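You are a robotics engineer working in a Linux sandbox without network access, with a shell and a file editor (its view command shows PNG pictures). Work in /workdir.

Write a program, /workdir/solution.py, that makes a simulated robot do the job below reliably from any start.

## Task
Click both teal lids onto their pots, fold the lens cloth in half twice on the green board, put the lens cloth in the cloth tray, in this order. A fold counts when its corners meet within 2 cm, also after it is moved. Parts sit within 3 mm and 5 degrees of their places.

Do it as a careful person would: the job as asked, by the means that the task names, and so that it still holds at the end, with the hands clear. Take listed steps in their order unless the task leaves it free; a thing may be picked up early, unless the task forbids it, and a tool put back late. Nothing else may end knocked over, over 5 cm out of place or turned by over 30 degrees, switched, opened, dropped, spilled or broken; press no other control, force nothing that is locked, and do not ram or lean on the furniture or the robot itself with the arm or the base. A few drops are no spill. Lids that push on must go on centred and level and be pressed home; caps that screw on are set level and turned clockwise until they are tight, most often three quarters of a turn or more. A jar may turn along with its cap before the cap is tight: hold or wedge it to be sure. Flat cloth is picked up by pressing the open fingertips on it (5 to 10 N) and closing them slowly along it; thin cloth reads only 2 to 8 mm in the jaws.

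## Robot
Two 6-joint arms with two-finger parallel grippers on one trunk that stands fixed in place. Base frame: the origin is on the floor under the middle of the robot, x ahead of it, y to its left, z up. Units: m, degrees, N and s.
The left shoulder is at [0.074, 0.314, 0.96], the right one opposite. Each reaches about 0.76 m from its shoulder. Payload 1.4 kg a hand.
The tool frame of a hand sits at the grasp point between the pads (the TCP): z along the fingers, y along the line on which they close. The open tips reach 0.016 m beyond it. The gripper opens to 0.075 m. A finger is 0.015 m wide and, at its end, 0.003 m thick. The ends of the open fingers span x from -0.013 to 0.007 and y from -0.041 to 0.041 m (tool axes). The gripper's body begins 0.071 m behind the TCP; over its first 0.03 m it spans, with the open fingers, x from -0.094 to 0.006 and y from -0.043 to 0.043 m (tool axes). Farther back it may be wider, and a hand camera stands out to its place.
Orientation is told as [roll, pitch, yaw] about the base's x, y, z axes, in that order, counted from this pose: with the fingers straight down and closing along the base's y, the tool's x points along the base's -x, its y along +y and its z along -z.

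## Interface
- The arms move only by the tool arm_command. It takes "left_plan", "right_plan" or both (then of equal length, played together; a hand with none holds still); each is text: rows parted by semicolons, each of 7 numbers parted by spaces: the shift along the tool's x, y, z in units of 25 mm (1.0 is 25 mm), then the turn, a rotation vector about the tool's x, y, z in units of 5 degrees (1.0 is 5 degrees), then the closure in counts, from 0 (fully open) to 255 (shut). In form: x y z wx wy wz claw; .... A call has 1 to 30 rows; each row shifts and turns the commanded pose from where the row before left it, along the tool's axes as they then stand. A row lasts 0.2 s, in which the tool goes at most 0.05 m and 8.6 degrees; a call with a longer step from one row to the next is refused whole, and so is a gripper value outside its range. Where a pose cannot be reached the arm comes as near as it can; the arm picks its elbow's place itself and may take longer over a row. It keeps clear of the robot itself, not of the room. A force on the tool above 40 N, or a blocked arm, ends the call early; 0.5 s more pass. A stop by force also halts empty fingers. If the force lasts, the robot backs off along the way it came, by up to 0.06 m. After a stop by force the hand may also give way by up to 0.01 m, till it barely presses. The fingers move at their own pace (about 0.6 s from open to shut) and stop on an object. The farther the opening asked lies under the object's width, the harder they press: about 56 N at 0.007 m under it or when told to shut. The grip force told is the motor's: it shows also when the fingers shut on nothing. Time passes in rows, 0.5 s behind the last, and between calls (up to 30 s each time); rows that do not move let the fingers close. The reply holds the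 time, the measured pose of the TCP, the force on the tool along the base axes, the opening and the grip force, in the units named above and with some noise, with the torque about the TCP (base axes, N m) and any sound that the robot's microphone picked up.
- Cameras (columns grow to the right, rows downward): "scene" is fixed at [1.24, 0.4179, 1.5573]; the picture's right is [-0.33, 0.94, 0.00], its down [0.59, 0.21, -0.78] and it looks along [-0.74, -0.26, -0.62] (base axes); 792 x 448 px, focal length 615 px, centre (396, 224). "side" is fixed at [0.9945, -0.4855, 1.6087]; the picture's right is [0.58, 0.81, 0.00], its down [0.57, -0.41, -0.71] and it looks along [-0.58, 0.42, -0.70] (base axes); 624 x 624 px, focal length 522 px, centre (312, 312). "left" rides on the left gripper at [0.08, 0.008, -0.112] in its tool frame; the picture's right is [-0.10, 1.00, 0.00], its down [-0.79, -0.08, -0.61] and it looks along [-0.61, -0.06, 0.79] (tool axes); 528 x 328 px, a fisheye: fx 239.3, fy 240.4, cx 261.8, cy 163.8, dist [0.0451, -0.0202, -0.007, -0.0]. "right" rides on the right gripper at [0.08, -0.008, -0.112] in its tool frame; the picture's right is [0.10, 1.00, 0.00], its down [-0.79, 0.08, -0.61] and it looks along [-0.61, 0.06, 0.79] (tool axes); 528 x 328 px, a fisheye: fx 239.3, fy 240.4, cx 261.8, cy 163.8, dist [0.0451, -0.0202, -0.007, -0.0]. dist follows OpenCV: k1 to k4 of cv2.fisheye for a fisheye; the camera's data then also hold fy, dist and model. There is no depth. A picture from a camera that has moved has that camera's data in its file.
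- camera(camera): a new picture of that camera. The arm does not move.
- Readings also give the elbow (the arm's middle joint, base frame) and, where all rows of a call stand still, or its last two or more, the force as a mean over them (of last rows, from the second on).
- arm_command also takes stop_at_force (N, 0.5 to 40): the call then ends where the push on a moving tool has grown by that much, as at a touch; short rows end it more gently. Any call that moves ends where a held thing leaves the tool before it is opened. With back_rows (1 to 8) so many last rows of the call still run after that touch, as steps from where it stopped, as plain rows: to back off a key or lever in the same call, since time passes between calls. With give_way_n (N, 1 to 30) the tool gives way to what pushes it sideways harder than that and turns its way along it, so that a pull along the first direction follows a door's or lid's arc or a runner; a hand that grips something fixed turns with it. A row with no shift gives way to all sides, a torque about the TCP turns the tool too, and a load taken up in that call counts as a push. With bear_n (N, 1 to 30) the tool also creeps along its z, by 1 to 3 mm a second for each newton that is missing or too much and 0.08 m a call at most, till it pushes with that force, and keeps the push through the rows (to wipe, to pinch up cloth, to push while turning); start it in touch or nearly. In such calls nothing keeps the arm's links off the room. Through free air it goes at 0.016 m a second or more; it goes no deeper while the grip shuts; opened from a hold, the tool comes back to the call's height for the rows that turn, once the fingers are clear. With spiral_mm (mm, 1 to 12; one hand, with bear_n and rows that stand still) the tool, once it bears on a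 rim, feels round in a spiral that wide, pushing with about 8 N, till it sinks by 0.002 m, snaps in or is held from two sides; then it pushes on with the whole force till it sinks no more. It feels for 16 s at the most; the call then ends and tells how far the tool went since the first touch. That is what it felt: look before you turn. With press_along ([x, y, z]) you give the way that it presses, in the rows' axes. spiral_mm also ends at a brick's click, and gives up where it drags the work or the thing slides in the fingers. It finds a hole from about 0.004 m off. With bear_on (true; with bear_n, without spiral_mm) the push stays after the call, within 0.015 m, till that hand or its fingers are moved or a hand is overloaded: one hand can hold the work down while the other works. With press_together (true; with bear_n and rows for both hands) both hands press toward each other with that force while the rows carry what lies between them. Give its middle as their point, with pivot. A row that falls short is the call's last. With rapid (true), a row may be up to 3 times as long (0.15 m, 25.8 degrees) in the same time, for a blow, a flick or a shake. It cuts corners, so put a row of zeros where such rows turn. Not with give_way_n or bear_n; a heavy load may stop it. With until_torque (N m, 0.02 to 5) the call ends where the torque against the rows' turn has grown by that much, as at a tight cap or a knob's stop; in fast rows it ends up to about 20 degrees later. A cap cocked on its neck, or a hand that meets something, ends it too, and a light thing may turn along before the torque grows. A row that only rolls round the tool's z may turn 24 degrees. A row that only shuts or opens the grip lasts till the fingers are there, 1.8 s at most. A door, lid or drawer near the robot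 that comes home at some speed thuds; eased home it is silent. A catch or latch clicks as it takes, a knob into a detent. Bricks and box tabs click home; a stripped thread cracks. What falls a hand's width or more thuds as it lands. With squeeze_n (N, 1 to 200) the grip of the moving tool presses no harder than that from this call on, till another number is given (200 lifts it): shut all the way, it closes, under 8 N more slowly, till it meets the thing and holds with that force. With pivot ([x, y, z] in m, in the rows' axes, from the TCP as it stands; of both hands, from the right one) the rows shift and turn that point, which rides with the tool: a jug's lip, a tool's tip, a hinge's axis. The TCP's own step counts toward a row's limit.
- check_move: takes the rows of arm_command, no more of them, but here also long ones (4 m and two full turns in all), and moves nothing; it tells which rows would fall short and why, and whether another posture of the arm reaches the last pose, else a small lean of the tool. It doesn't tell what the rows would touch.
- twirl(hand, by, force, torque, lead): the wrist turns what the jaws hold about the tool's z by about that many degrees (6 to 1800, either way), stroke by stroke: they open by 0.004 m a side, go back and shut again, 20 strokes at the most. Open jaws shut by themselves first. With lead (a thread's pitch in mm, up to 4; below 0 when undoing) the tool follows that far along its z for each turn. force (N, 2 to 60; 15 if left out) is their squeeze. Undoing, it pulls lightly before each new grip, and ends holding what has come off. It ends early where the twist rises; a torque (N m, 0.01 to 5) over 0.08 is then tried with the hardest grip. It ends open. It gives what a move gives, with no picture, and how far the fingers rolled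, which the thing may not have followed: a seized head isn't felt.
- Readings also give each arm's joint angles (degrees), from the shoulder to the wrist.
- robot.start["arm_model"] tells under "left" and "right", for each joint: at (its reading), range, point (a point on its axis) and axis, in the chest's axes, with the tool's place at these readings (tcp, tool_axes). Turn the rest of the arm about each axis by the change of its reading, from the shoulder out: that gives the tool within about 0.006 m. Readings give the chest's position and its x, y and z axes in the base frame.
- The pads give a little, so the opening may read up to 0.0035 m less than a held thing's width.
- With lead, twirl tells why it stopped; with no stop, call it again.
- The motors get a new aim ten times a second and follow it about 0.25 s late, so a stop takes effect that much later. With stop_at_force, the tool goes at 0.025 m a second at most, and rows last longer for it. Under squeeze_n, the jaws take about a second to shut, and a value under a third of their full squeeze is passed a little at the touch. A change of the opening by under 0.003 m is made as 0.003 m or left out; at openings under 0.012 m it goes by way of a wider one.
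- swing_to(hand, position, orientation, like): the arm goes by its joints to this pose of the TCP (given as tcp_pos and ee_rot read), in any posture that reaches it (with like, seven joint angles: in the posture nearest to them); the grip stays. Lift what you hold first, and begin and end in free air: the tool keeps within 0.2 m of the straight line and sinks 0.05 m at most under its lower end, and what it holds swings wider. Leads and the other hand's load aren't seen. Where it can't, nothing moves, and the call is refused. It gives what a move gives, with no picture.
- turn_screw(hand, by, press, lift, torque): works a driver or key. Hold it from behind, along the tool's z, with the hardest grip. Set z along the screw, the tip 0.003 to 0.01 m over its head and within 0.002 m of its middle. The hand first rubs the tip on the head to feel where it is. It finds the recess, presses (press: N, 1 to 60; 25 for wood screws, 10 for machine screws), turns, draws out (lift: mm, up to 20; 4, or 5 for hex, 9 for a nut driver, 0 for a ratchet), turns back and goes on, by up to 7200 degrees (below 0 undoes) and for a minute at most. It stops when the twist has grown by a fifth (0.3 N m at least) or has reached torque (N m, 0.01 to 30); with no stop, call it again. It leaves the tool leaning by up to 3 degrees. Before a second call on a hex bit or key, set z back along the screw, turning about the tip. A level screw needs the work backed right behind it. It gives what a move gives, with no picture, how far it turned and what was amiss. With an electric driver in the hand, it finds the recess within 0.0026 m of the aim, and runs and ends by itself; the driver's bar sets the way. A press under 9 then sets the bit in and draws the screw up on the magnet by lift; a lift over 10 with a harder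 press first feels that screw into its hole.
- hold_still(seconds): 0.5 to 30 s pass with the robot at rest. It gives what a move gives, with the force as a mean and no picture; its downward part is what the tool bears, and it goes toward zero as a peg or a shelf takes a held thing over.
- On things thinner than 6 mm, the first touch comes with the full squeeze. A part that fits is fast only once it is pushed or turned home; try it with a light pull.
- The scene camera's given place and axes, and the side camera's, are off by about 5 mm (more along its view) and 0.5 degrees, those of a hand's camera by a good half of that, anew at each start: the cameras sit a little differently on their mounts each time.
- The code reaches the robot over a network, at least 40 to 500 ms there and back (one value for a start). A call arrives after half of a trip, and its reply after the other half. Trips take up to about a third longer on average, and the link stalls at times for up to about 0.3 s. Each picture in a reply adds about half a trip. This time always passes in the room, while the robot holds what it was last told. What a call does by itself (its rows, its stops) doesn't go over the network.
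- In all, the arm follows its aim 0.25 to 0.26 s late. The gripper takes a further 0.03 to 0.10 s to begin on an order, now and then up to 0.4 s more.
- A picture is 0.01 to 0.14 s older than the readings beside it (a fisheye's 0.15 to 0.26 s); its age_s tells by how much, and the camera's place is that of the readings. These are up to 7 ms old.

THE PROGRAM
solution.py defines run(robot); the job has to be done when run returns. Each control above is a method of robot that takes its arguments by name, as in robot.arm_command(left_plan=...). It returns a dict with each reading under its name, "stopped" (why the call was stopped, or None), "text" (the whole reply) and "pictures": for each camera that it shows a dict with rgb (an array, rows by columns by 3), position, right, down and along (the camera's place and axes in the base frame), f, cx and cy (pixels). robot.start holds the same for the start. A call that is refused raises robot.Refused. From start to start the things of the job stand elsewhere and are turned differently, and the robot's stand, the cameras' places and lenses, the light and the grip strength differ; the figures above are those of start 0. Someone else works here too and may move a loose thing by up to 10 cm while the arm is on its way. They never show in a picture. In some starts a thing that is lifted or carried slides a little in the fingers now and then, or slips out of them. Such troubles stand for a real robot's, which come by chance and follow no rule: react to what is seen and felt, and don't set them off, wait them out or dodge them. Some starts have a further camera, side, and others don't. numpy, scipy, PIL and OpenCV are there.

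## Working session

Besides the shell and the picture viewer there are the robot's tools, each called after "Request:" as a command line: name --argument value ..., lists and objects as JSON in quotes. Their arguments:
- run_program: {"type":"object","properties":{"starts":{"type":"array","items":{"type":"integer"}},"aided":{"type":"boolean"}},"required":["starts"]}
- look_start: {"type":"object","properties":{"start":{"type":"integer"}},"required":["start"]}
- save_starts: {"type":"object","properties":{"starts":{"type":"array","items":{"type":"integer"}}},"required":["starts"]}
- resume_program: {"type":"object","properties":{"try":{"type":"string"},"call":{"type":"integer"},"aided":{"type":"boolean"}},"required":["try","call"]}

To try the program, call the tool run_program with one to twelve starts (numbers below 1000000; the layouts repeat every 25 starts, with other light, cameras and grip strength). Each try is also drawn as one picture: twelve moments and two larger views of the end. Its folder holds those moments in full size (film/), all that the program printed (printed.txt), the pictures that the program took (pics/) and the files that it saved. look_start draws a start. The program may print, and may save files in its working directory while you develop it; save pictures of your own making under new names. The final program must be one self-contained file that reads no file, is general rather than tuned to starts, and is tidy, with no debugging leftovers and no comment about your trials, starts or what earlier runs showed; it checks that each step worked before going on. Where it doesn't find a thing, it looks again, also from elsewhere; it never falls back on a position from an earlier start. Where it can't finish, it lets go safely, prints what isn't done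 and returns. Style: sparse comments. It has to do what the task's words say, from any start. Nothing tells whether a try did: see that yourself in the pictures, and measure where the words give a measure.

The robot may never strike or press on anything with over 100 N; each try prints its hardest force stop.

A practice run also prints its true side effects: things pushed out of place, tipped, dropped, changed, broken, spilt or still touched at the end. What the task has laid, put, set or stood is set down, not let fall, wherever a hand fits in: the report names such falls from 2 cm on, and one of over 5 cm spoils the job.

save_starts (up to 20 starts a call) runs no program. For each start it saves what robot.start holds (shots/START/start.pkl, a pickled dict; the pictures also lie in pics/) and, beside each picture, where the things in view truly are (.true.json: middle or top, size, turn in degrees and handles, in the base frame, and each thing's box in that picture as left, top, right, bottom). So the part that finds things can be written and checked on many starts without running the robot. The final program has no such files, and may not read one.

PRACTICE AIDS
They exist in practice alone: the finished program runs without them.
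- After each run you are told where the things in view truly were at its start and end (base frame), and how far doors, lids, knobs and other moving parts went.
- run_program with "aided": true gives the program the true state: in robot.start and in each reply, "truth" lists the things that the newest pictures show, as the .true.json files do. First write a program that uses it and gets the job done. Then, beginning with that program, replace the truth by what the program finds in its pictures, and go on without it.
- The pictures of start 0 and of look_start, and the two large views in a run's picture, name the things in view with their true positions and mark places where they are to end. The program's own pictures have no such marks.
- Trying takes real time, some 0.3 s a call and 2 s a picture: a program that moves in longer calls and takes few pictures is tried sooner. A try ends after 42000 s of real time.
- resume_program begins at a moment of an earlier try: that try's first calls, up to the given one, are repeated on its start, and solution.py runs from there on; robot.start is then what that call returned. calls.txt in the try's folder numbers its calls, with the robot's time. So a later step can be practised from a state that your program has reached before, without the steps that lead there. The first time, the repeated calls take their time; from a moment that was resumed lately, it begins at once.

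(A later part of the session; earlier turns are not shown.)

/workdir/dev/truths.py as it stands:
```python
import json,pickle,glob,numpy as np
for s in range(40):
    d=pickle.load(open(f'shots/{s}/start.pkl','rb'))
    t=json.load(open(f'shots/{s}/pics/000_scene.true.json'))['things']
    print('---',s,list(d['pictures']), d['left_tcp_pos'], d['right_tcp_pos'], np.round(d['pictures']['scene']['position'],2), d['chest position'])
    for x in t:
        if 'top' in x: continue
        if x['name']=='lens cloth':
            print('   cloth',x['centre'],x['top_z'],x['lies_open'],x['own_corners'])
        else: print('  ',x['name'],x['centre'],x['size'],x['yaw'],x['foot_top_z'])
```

View /workdir/dev/s1.png

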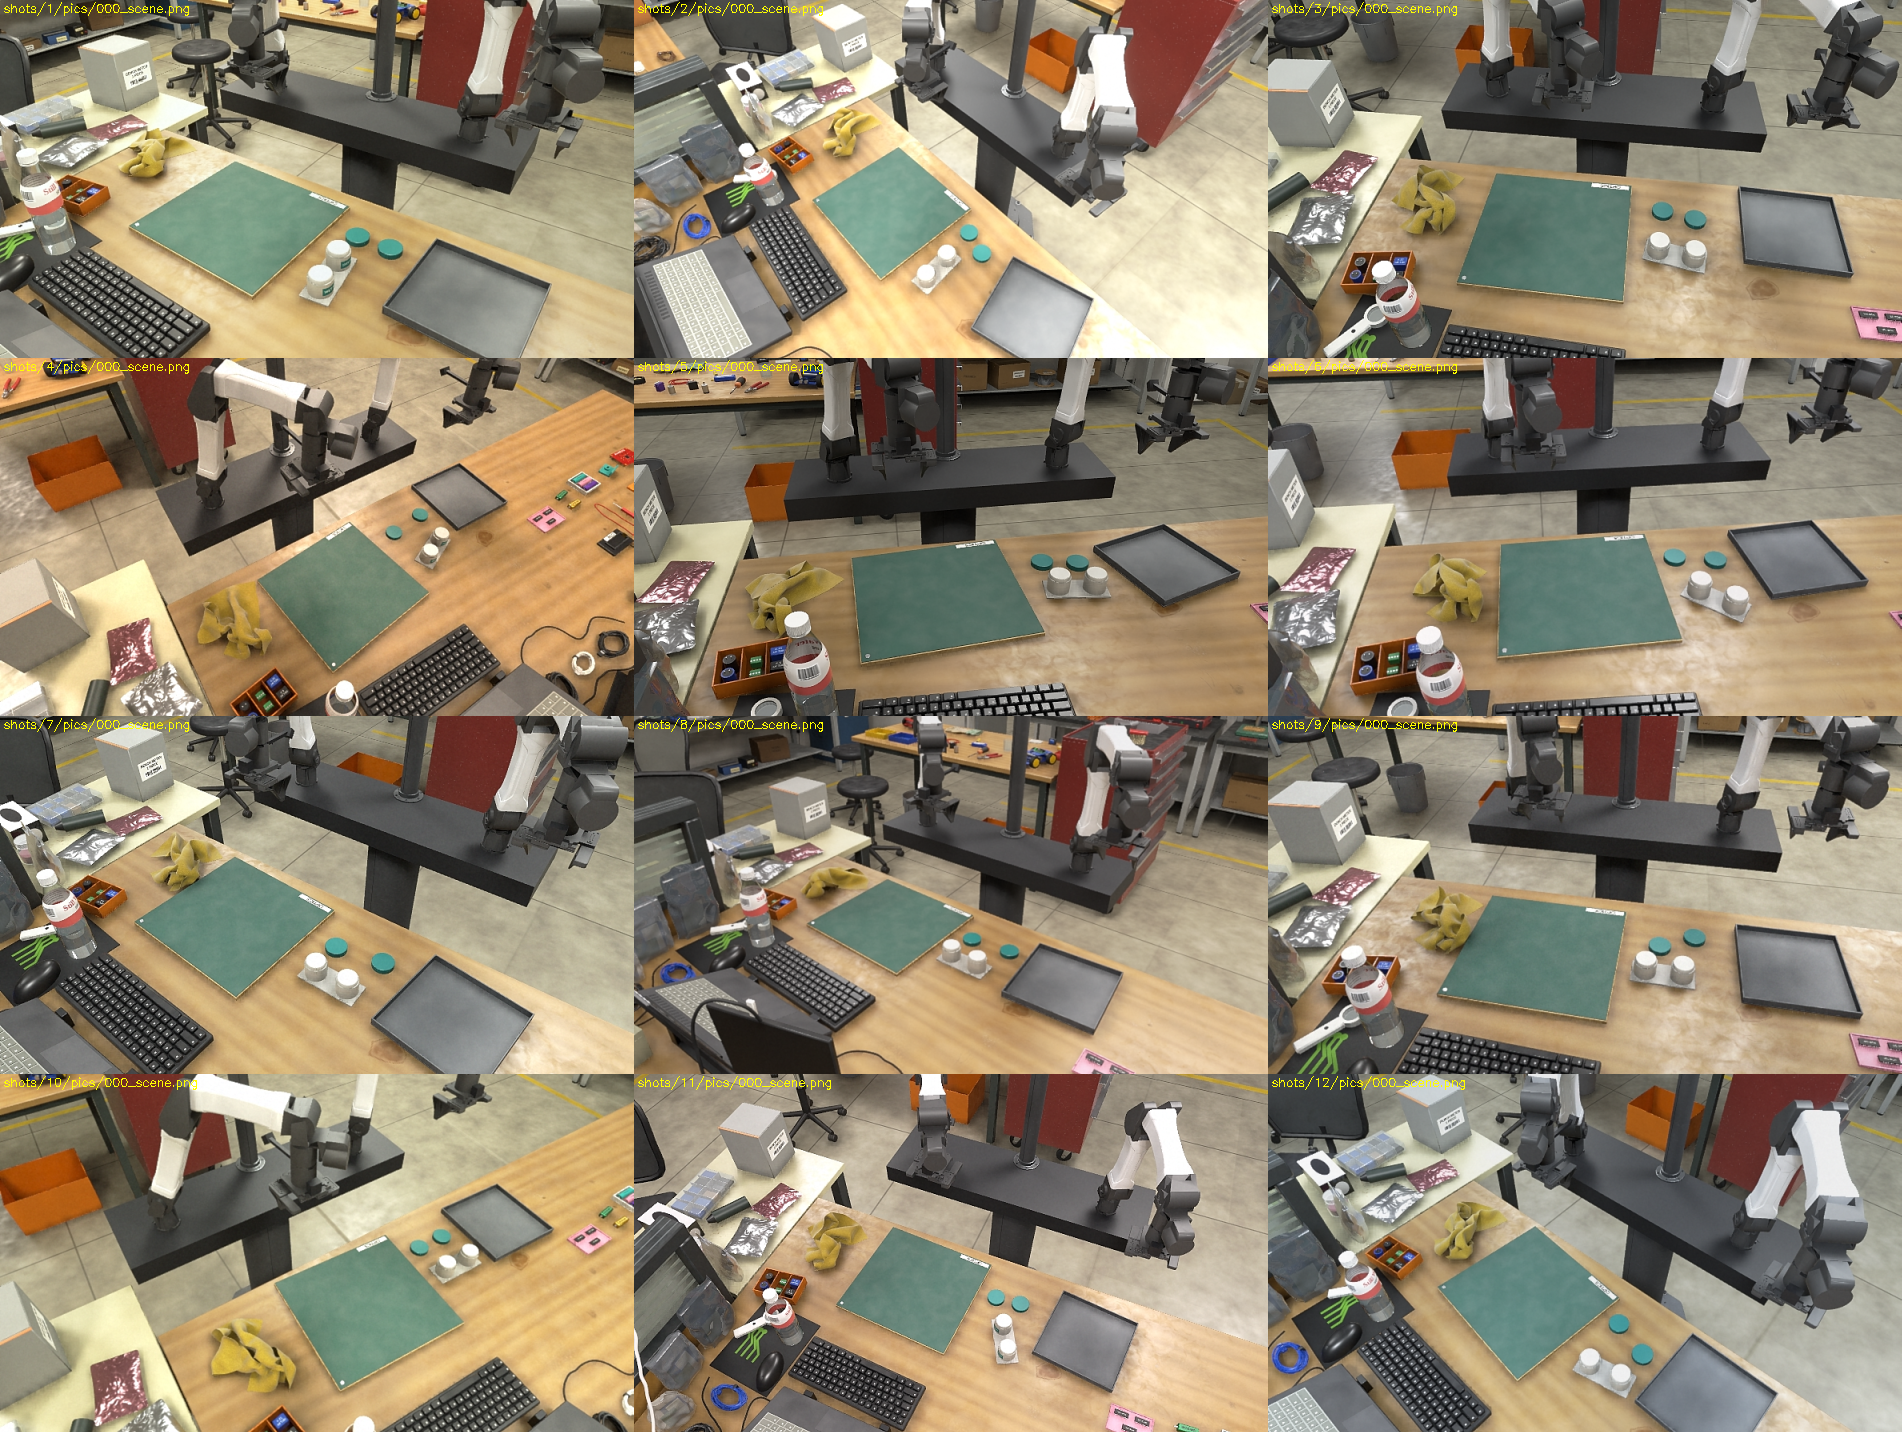

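View /workdir/dev/s2.png

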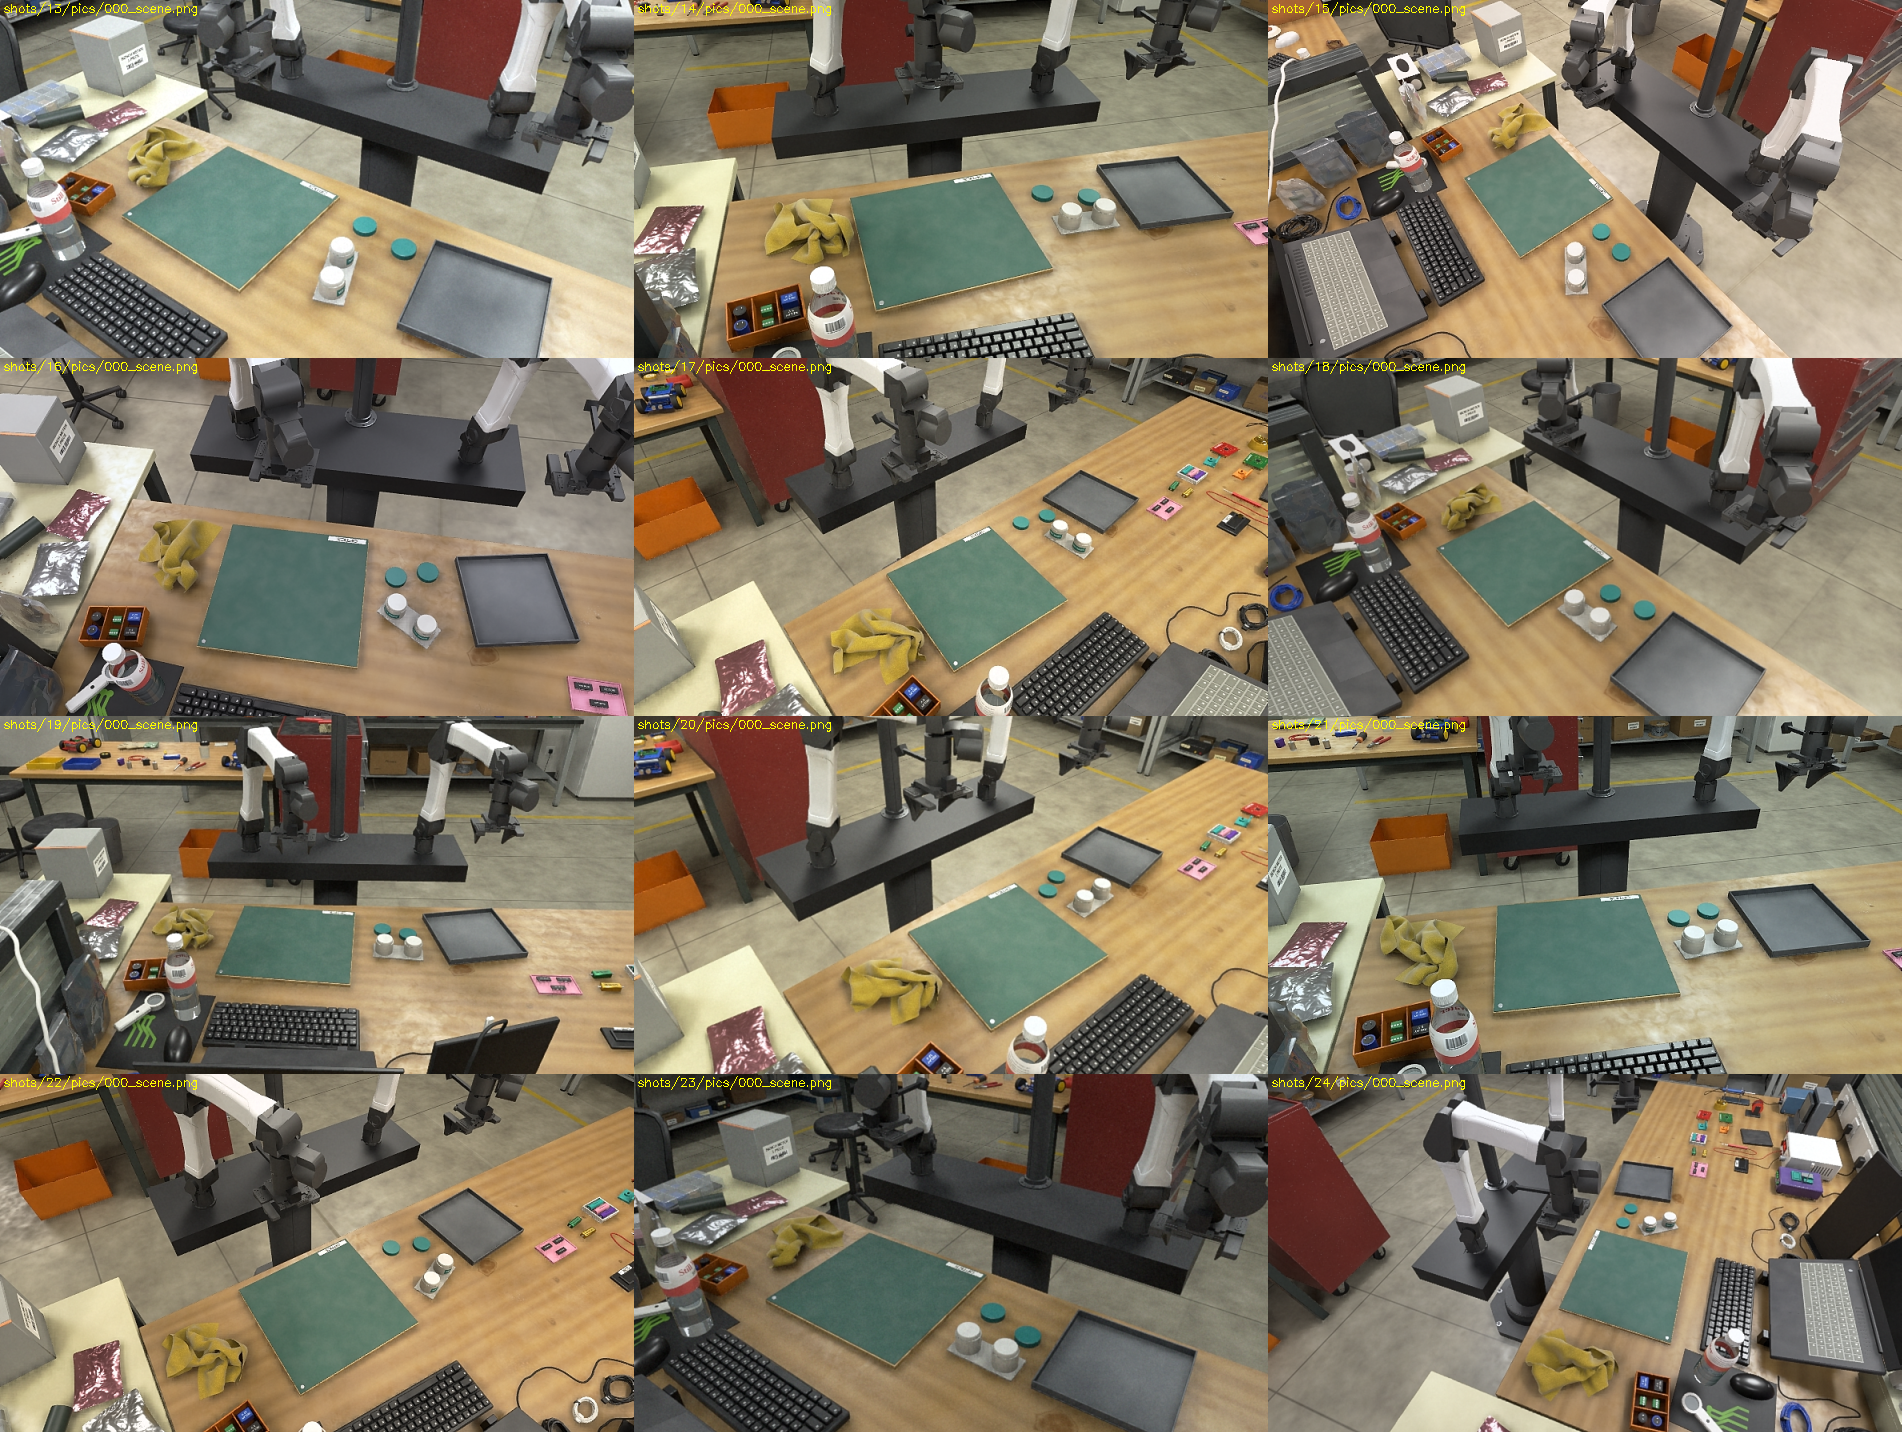

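```bash
cd /workdir; cat > dev/crops.py <<'E'
import json,cv2,numpy as np,sys
def crop(s,cam,name,pad=10,size=380):
    t=json.load(open(f'shots/{s}/pics/000_{cam}.true.json'))['things']
    b=[x['box'] for x in t if x['name'] in name and 'box' in x]
    im=cv2.imread(f'shots/{s}/pics/000_{cam}.png')
    if not b: return np.zeros((size,size,3),np.uint8)
    b=np.array(b); l,tp=b[:,:2].min(0); r,bt=b[:,2:].max(0)
    c=np.array([(l+r)/2,(tp+bt)/2]); h=max(r-l,bt-tp)/2+pad
    k=size/2/h
    M=np.array([[k,0,size/2-k*c[0]],[0,k,size/2-k*c[1]]])
    o=cv2.warpAffine(im,M,(size,size),flags=cv2.INTER_CUBIC)
    cv2.putText(o,f'{s}{cam}',(3,14),0,0.5,(255,255,0),1)
    return o
rows=[np.hstack([crop(s,c,['lens cloth']) for s in S]) for S,c in [((0,1,2,3,4),'scene'),((0,1,2,3,4),'side'),((0,1,2,3,4),'right')]]
cv2.imwrite('dev/c1.png',np.vstack(rows))
rows=[np.hstack([crop(s,c,['lens pad holder','teal lid']) for s in S]) for S,c in [((0,1,13,23,21),'scene'),((0,1,13,23,21),'side')]]
cv2.imwrite('dev/c2.png',np.vstack(rows))
E
python3 dev/crops.py; python3 dev/truths.py | grep -e '---' | tail -20;  python3 dev/truths.py | grep -e 'cloth \[' | sed -n '1p;26p;2p;27p'
```

```text
--- 20 ['scene', 'right', 'left', 'side'] [0.2534, 0.472, 0.9797] [0.2558, -0.0944, 1.0278] [ 0.99 -0.63  1.52] [-0.0, -0.0, 0.9601]
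--- 21 ['scene', 'right', 'left', 'side'] [0.2875, 0.4269, 0.9821] [0.3137, -0.2465, 1.0295] [ 1.31 -0.31  1.44] [-0.0001, 0.0, 0.96]
--- 22 ['scene', 'right', 'left', 'side'] [0.2702, 0.4493, 0.9811] [0.292, -0.1625, 0.9826] [ 0.95 -0.46  1.69] [0.0001, 0.0001, 0.96]
--- 23 ['scene', 'right', 'left', 'side'] [0.2751, 0.4446, 0.981] [0.2893, -0.1691, 1.025] [1.09 0.5  1.42] [-0.0, 0.0, 0.96]
--- 24 ['scene', 'right', 'left', 'side'] [0.2894, 0.4216, 0.9811] [0.3039, -0.2525, 0.982] [ 0.6  -0.81  1.61] [0.0001, -0.0, 0.9601]
--- 25 ['scene', 'right', 'left', 'side'] [0.2184, 0.5045, 1.0022] [0.2721, -0.0303, 0.9813] [1.33 0.33 1.46] [-0.0001, -0.0, 0.96]
--- 26 ['scene', 'right', 'left', 'side'] [0.2572, 0.4709, 0.9814] [0.2661, -0.0728, 1.0247] [ 1.19 -0.38  1.51] [0.0, -0.0001, 0.9602]
--- 27 ['scene', 'right', 'left', 'side'] [0.2182, 0.5081, 0.9825] [0.2703, -0.0433, 0.9823] [1.37 0.37 1.45] [0.0001, 0.0001, 0.9599]
--- 28 ['scene', 'right', 'left', 'side'] [0.2564, 0.4706, 0.9806] [0.31, -0.1214, 0.9812] [ 1.17 -0.34  1.51] [0.0001, 0.0001, 0.9601]
--- 29 ['scene', 'right', 'left', 'side'] [0.2554, 0.4675, 1.0193] [0.3044, -0.1347, 0.9824] [ 1.14 -0.34  1.55] [-0.0001, -0.0, 0.9599]
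--- 30 ['scene', 'right', 'left', 'side'] [0.2552, 0.4708, 0.9811] [0.2995, -0.1461, 0.9814] [ 1.41 -0.    1.88] [0.0001, -0.0001, 0.9599]
--- 31 ['scene', 'right', 'left', 'side'] [0.274, 0.4448, 0.9814] [0.3398, -0.2008, 0.9826] [1.25 0.29 1.45] [0.0002, -0.0002, 0.9599]
--- 32 ['scene', 'right', 'left', 'side'] [0.2714, 0.4474, 0.9807] [0.3078, -0.1232, 0.9813] [1.19 0.5  1.49] [0.0, 0.0, 0.9599]
--- 33 ['scene', 'right', 'left', 'side'] [0.26, 0.467, 1.0112] [0.2428, -0.1232, 1.0309] [0.99 0.37 1.72] [0.0, 0.0002, 0.96]
--- 34 ['scene', 'right', 'left', 'side'] [0.2733, 0.4505, 0.9805] [0.3347, -0.2085, 0.9814] [1.28 0.12 1.5 ] [0.0001, -0.0001, 0.96]
--- 35 ['scene', 'right', 'left', 'side'] [0.2162, 0.5102, 0.9805] [0.2712, -0.035, 1.0017] [ 0.97 -0.24  1.77] [0.0001, -0.0, 0.9599]
--- 36 ['scene', 'right', 'left', 'side'] [0.2855, 0.43, 1.0187] [0.2887, -0.1697, 0.9826] [ 0.79 -0.73  1.61] [0.0002, 0.0002, 0.96]
--- 37 ['scene', 'right', 'left', 'side'] [0.257, 0.4706, 0.9808] [0.2624, -0.0798, 1.0077] [1.06 0.21 1.75] [-0.0001, -0.0001, 0.9599]
--- 38 ['scene', 'right', 'left', 'side'] [0.275, 0.4465, 0.9816] [0.3569, -0.2314, 0.9825] [ 0.82 -0.58  1.68] [0.0, -0.0001, 0.96]
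--- 39 ['scene', 'right', 'left', 'side'] [0.3393, 0.2007, 0.9814] [0.2575, -0.0899, 1.0161] [1.28 0.66 1.82] [0.0, -0.0002, 0.96]
   cloth [0.469, -0.308, 0.77] 0.808 0.3 [[0.567, -0.278, 0.751], [0.519, -0.367, 0.751], [0.489, -0.356, 0.781], [0.36, -0.224, 0.751]]
   cloth [0.444, -0.437, 0.768] 0.809 0.29 [[0.548, -0.41, 0.761], [0.513, -0.496, 0.751], [0.434, -0.479, 0.784], [0.344, -0.369, 0.751]]
   cloth [0.469, -0.308, 0.77] 0.808 0.3 [[0.567, -0.278, 0.751], [0.519, -0.368, 0.751], [0.489, -0.356, 0.781], [0.36, -0.224, 0.751]]
   cloth [0.444, -0.437, 0.768] 0.809 0.29 [[0.548, -0.41, 0.761], [0.513, -0.496, 0.751], [0.434, -0.479, 0.784], [0.344, -0.369, 0.751]]
```

View /workdir/dev/c1.png

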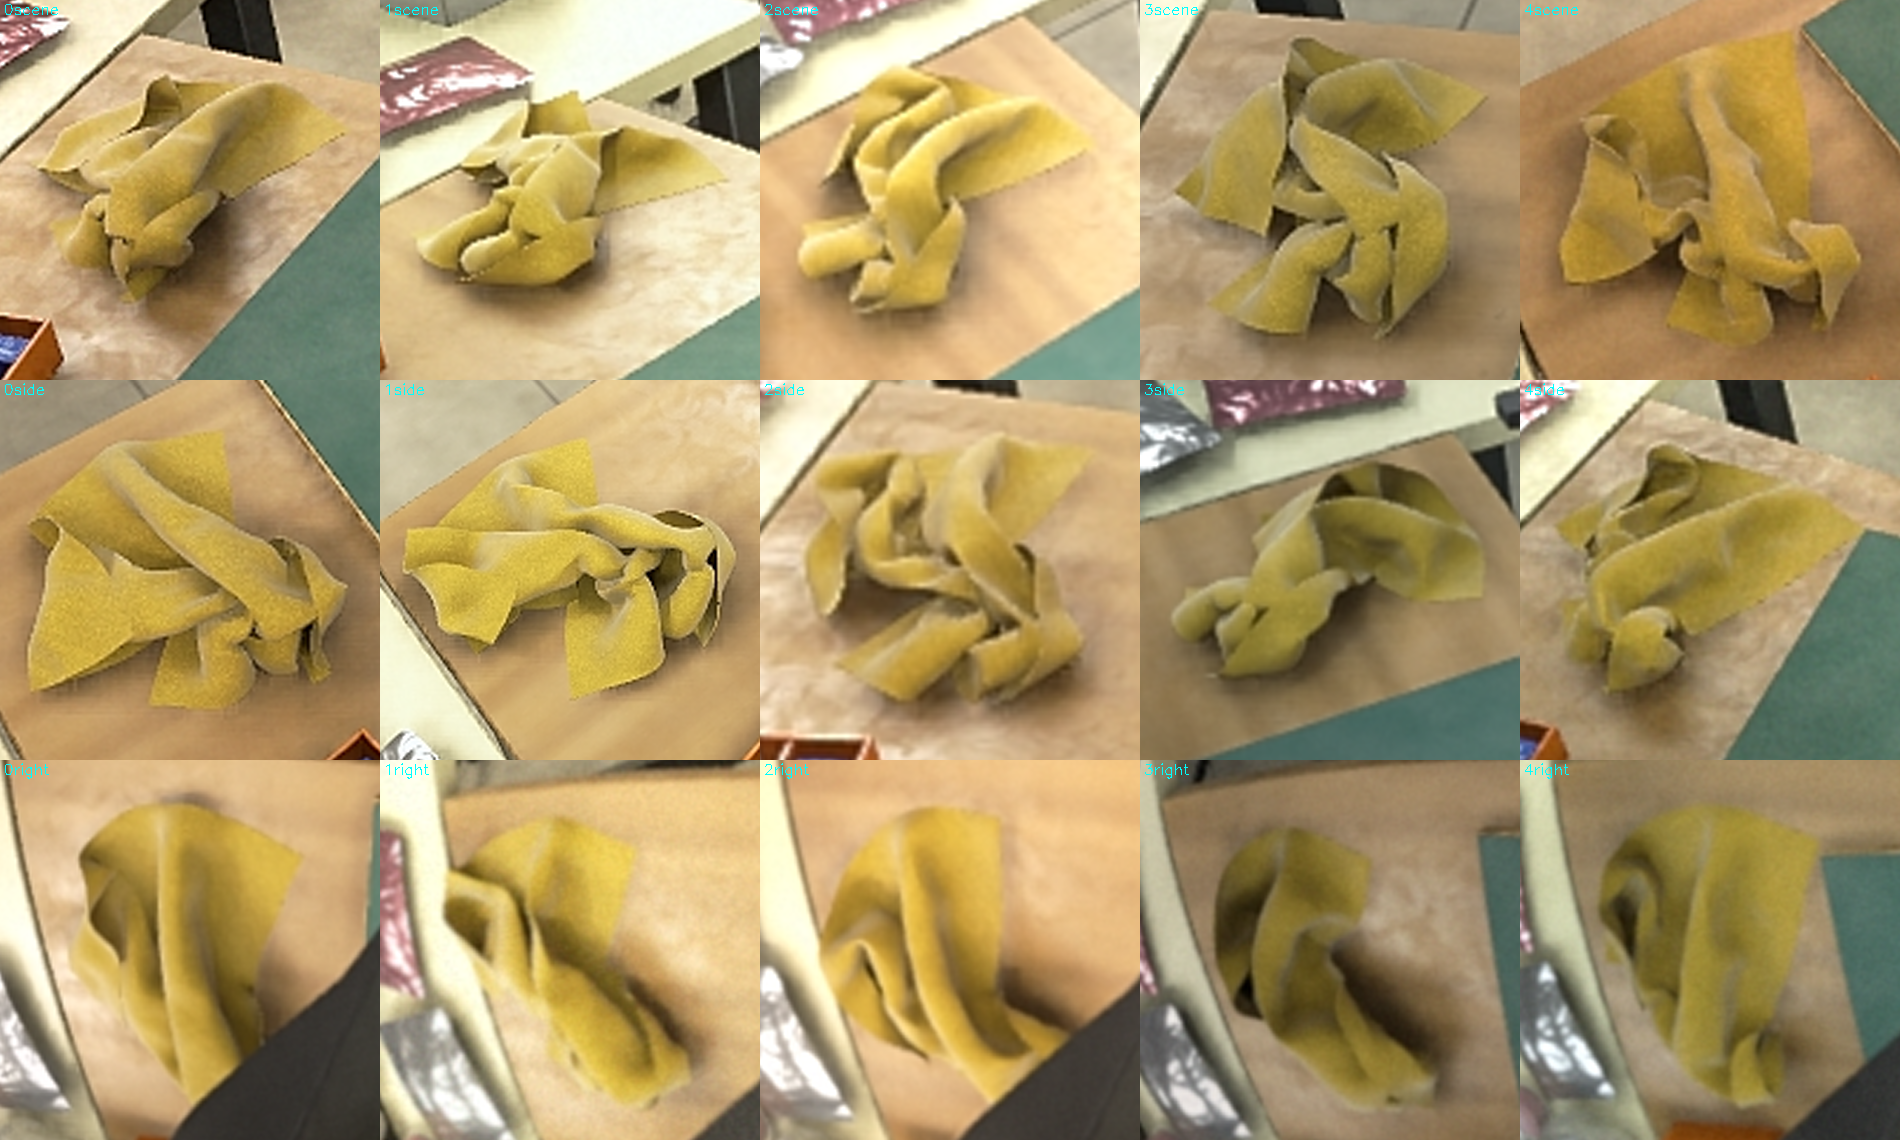

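View /workdir/dev/c2.png

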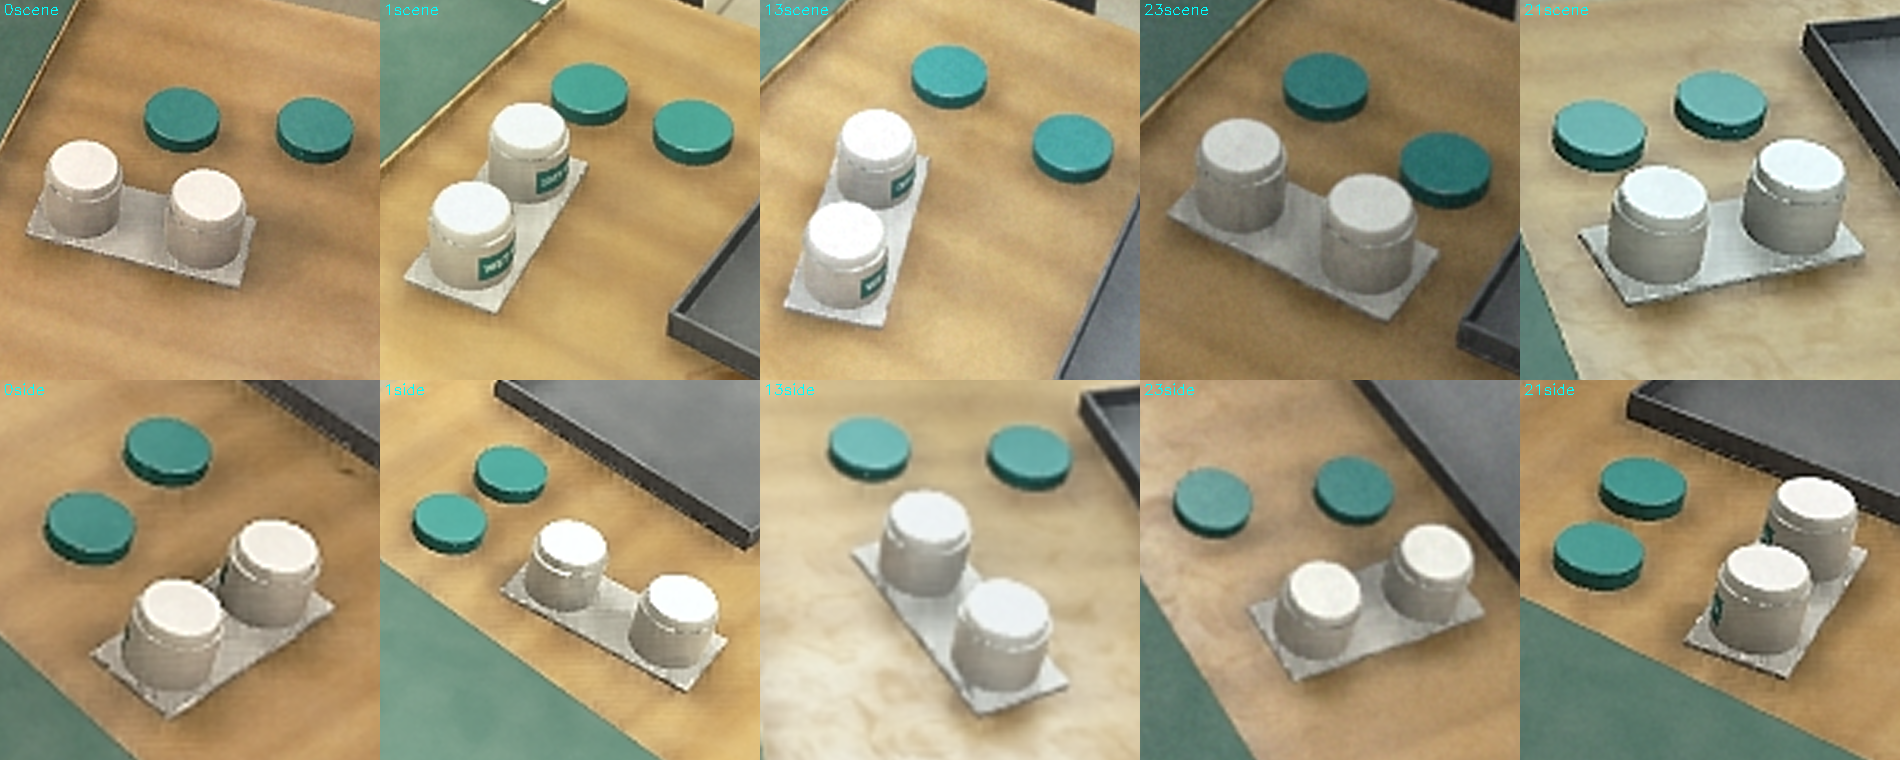

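```bash
cd /workdir; cat > solution.py <<'E'
import time, numpy as np
def run(robot):
    print([a for a in dir(robot) if not a.startswith('_')])
    def go(**k):
        t=time.time(); r=robot.arm_command(**k)
        print('>>',k, 'real',round(time.time()-t,2)); print(r['text']); print(list(r.keys()), list(r['pictures'].keys()), type(r['pictures']))
        return r
    go(left_plan=';'.join(['-1 -0.8 0 0 0 0 0']*8))
    go(left_plan='0 0 0 0 0 0 0')
    go(left_plan='0 0 0 0 0 0 0')
    go(left_plan=';'.join(['0 0 1 0 0 0 0']*4))
    t=time.time(); r=robot.camera(camera='left'); print(time.time()-t, r['text'], list(r.keys()), list(r['pictures']))
    print(robot.check_move(left_plan='-20 0 0 0 0 0 0'))
    t=time.time(); r=robot.hold_still(seconds=5); print(time.time()-t, r['text'])
    print(r.get('truth'))
E
```

```text
(no output)
```

Request:
run_program --starts '[0]' --aided true

```text
start 0: the program ran to its end; ended at 12 s after 7 calls; force stops 0; side effects: none; picture: runs/003_start0/film.png
truly, at the start (base frame, m): lens pad holder middle [0.554, 0.279, 0.774], turned -89.0 degrees; teal lid middle [0.434, 0.369, 0.756], turned -79.0 degrees; teal lid middle [0.454, 0.281, 0.756], turned -73.0 degrees; lens cloth middle [0.469, -0.308, 0.77], its own corners [[0.567, -0.278, 0.751], [0.519, -0.367, 0.751], [0.489, -0.356, 0.781], [0.36, -0.224, 0.751]], 30% lying open; green board top [0.494, -0.007, 0.762], turned -92.0 degrees; cloth tray top [0.45, 0.581, 0.754], turned -89.0 degrees; green board middle [0.494, -0.007, 0.756], turned -92.0 degrees; cloth tray middle [0.45, 0.581, 0.76], turned -89.0 degrees
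truly, at the end (base frame, m): lens pad holder middle [0.554, 0.279, 0.774], turned -89.0 degrees; teal lid middle [0.434, 0.369, 0.756], turned -79.0 degrees; teal lid middle [0.454, 0.281, 0.756], turned -73.0 degrees; lens cloth middle [0.469, -0.308, 0.77], its own corners [[0.567, -0.278, 0.751], [0.519, -0.367, 0.751], [0.489, -0.356, 0.781], [0.36, -0.224, 0.751]], 30% lying open; green board top [0.494, -0.007, 0.762], turned -92.0 degrees; cloth tray top [0.45, 0.581, 0.754], turned -89.0 degrees; cloth tray middle [0.45, 0.581, 0.76], turned -89.0 degrees; green board middle [0.494, -0.007, 0.756], turned -92.0 degrees; memory chip middle [0.654, 0.694, 0.757], turned -90.0 degrees
.45, 0.581, 0.76], 'size': [0.23, 0.23, 0.02], 'yaw': -89.0, 'tilt': 0, 'foot_top_z': [0.75, 0.77]}, {'name': 'green board', 'centre': [0.494, -0.007, 0.756], 'size': [0.36, 0.34, 0.012], 'yaw': -92.0, 'tilt': 0, 'foot_top_z': [0.75, 0.762]}, {'name': 'memory chip', 'centre': [0.654, 0.694, 0.757], 'size': [0.036, 0.016, 0.008], 'yaw': -90.0, 'tilt': 0, 'foot_top_z': [0.753, 0.76]}], 'pictures': {}}
2.374528408050537 time: 11.6
left_tcp_pos: [0.4203, 0.349, 0.8812]
left_ee_rot: [0.3, -0.3, -0.1]
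left_force: [-0.2, 0.3, 0.9]
left_mean force: [0.23, 0.1, 0.34]
left_moment: [-0.04, 0.03, 0.0]
left_width: 0.0751
left_finger_force: 0.0
left_joint angles: [-6.8, 32.4, 0.0, 85.4, 61.9, 90.2, -6.9]
left_elbow: [0.2198, 0.3191, 1.183]
right_tcp_pos: [0.2644, -0.0704, 0.9818]
right_ee_rot: [0.1, -0.4, 0.1]
right_force: [-0.3, 0.8, 0.1]
right_mean force: [0.05, 0.12, -0.09]
right_moment: [0.05, -0.01, -0.02]
right_width: 0.0751
right_finger_force: 0.0
right_joint angles: [42.8, 14.2, 0.0, 88.2, 77.3, 90.2, 42.7]
right_elbow: [0.1221, -0.242, 1.216]
chest position: [-0.0001, 0.0001, 0.9601]
chest axes: [[1.0, 0.0, 0.0], [0.0, 1.0, 0.0], [0.0, 0.0, 1.0]]
[{'name': 'lens pad holder', 'centre': [0.554, 0.279, 0.774], 'size': [0.14, 0.06, 0.048], 'yaw': -89.0, 'tilt': 0, 'foot_top_z': [0.75, 0.798]}, {'name': 'teal lid', 'centre': [0.434, 0.369, 0.756], 'size': [0.052, 0.052, 0.013], 'yaw': -79.0, 'tilt': 0, 'foot_top_z': [0.75, 0.763]}, {'name': 'teal lid', 'centre': [0.454, 0.281, 0.756], 'size': [0.052, 0.052, 0.013], 'yaw': -73.0, 'tilt': 0, 'foot_top_z': [0.75, 0.763]}, {'name': 'lens cloth', 'centre': [0.469, -0.308, 0.77], 'corners': [[0.566, -0.263, 0.751], [0.36, -0.224, 0.751], [0.339, -0.34, 0.751], [0.468, -0.423, 0.751]], 'top_z': 0.808, 'own_corners': [[0.567, -0.278, 0.751], [0.519, -0.367, 0.751], [0.489, -0.356, 0.781], [0.36, -0.224, 0.751]], 'lies_open': 0.3}, {'name': 'green board', 'top': [0.494, -0.007, 0.762], 'size': [0.36, 0.34], 'yaw': -92.0}, {'name': 'cloth tray', 'top': [0.45, 0.581, 0.754], 'size': [0.222, 0.222], 'yaw': -89.0}, {'name': 'cloth tray', 'centre': [0.45, 0.581, 0.76], 'size': [0.23, 0.23, 0.02], 'yaw': -89.0, 'tilt': 0, 'foot_top_z': [0.75, 0.77]}, {'name': 'green board', 'centre': [0.494, -0.007, 0.756], 'size': [0.36, 0.34, 0.012],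 'yaw': -92.0, 'tilt': 0, 'foot_top_z': [0.75, 0.762]}, {'name': 'memory chip', 'centre': [0.654, 0.694, 0.757], 'size': [0.036, 0.016, 0.008], 'yaw': -90.0, 'tilt': 0, 'foot_top_z': [0.753, 0.76]}]
```

```bash
cd /workdir; ls -R runs/003_start0 | head -60; cut -c1-260 runs/003_start0/printed.txt | grep -v '^right\|^chest' ; cat runs/003_start0/calls.txt
```

```text
runs/003_start0:
calls.txt
film
film.png
pics
printed.txt
solution.py

runs/003_start0/film:
00_0s.png
01_0s.png
02_5s.png
03_5s.png
04_5s.png
05_5s.png
06_12s.png
07_12s.png
08_12s.png
09_12s.png
10_12s.png
11_12s.png

runs/003_start0/pics:
000_left.json
000_left.png
000_right.json
000_right.png
000_scene.json
000_scene.png
000_side.json
000_side.png
006_left.json
006_left.png
['Refused', 'start']
>> {'left_plan': '-1 -0.8 0 0 0 0 0;-1 -0.8 0 0 0 0 0;-1 -0.8 0 0 0 0 0;-1 -0.8 0 0 0 0 0;-1 -0.8 0 0 0 0 0;-1 -0.8 0 0 0 0 0;-1 -0.8 0 0 0 0 0;-1 -0.8 0 0 0 0 0'} real 1.07
time: 2.2
left_tcp_pos: [0.4196, 0.3492, 0.9793]
left_ee_rot: [0.3, -0.3, 0.0]
left_force: [-2.3, 0.1, -0.6]
left_moment: [0.0, 0.0, -0.04]
left_width: 0.0751
left_finger_force: 0.1
left_joint angles: [-6.8, 30.8, 0.0, 65.4, 83.4, 90.2, -6.8]
left_elbow: [0.2139, 0.318, 1.1871]
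left joints allow a turn about the tool's z of: [110.0, -130.0]
['stopped', 'text', 'time', 'left_tcp_pos', 'left_ee_rot', 'left_force', 'left_moment', 'left_width', 'left_finger_force', 'left_joint angles', 'left_elbow', 'right_tcp_pos', 'right_ee_rot', 'right_force', 'right_moment', 'right_width', 'right_finger_force', '
>> {'left_plan': '0 0 0 0 0 0 0'} real 0.4
time: 3.1
left_tcp_pos: [0.4203, 0.3493, 0.9792]
left_ee_rot: [0.3, -0.5, 0.0]
left_force: [-0.8, 0.0, -1.0]
left_mean force: [-1.59, -0.17, -0.56]
left_moment: [-0.07, -0.03, -0.04]
left_width: 0.0751
left_finger_force: 0.0
left_joint angles: [-6.8, 30.8, 0.0, 65.4, 83.3, 90.2, -6.9]
left_elbow: [0.2139, 0.318, 1.1871]
left joints allow a turn about the tool's z of: [110.0, -130.0]
['stopped', 'text', 'time', 'left_tcp_pos', 'left_ee_rot', 'left_force', 'left_mean force', 'left_moment', 'left_width', 'left_finger_force', 'left_joint angles', 'left_elbow', 'right_tcp_pos', 'right_ee_rot', 'right_force', 'right_mean force', 'right_moment',
>> {'left_plan': '0 0 0 0 0 0 0'} real 0.44
time: 4.0
left_tcp_pos: [0.4203, 0.3493, 0.9792]
left_ee_rot: [0.3, -0.5, 0.0]
left_force: [-0.5, 0.3, -1.0]
left_mean force: [-1.55, 0.26, -0.53]
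left_moment: [-0.01, -0.02, -0.02]
left_width: 0.0751
left_finger_force: 0.1
left_joint angles: [-6.8, 30.8, 0.0, 65.4, 83.3, 90.2, -6.9]
left_elbow: [0.2139, 0.318, 1.1871]
left joints allow a turn about the tool's z of: [110.0, -130.0]
['stopped', 'text', 'time', 'left_tcp_pos', 'left_ee_rot', 'left_force', 'left_mean force', 'left_moment', 'left_width', 'left_finger_force', 'left_joint angles', 'left_elbow', 'right_tcp_pos', 'right_ee_rot', 'right_force', 'right_mean force', 'right_moment',
>> {'left_plan': '0 0 1 0 0 0 0;0 0 1 0 0 0 0;0 0 1 0 0 0 0;0 0 1 0 0 0 0'} real 0.7
time: 5.4
left_tcp_pos: [0.4207, 0.3493, 0.8815]
left_ee_rot: [0.3, -0.4, 0.0]
left_force: [1.2, -0.1, 0.2]
left_moment: [0.01, 0.03, -0.02]
left_width: 0.0751
left_finger_force: 0.1
left_joint angles: [-6.8, 32.3, 0.0, 85.4, 61.9, 90.2, -6.9]
left_elbow: [0.2198, 0.3191, 1.183]
left joints allow a turn about the tool's z of: [110.0, -130.0]
['stopped', 'text', 'time', 'left_tcp_pos', 'left_ee_rot', 'left_force', 'left_moment', 'left_width', 'left_finger_force', 'left_joint angles', 'left_elbow', 'right_tcp_pos', 'right_ee_rot', 'right_force', 'right_moment', 'right_width', 'right_finger_force', '
0.9409444332122803 taken ['stopped', 'text', 'taken', 'truth', 'pictures'] ['left']
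{'stopped': None, 'text': 'left hand would fall short: row 1 (row 1: joint 4 at its end (1 is at the shoulder); short by 0.398 m and 0.0 degrees; no clear posture reaches the last pose from here)', 'left hand would fall short': 'row 1 (row 1: joint 4 at its en
2.374528408050537 time: 11.6
left_tcp_pos: [0.4203, 0.349, 0.8812]
left_ee_rot: [0.3, -0.3, -0.1]
left_force: [-0.2, 0.3, 0.9]
left_mean force: [0.23, 0.1, 0.34]
left_moment: [-0.04, 0.03, 0.0]
left_width: 0.0751
left_finger_force: 0.0
left_joint angles: [-6.8, 32.4, 0.0, 85.4, 61.9, 90.2, -6.9]
left_elbow: [0.2198, 0.3191, 1.183]
[{'name': 'lens pad holder', 'centre': [0.554, 0.279, 0.774], 'size': [0.14, 0.06, 0.048], 'yaw': -89.0, 'tilt': 0, 'foot_top_z': [0.75, 0.798]}, {'name': 'teal lid', 'centre': [0.434, 0.369, 0.756], 'size': [0.052, 0.052, 0.013], 'yaw': -79.0, 'tilt': 0, 'foo
1 2.2 s arm_command
2 3.1 s arm_command
3 4.0 s arm_command
4 5.4 s arm_command
5 5.6 s camera
6 6.0 s check_move
7 11.6 s hold_still
```

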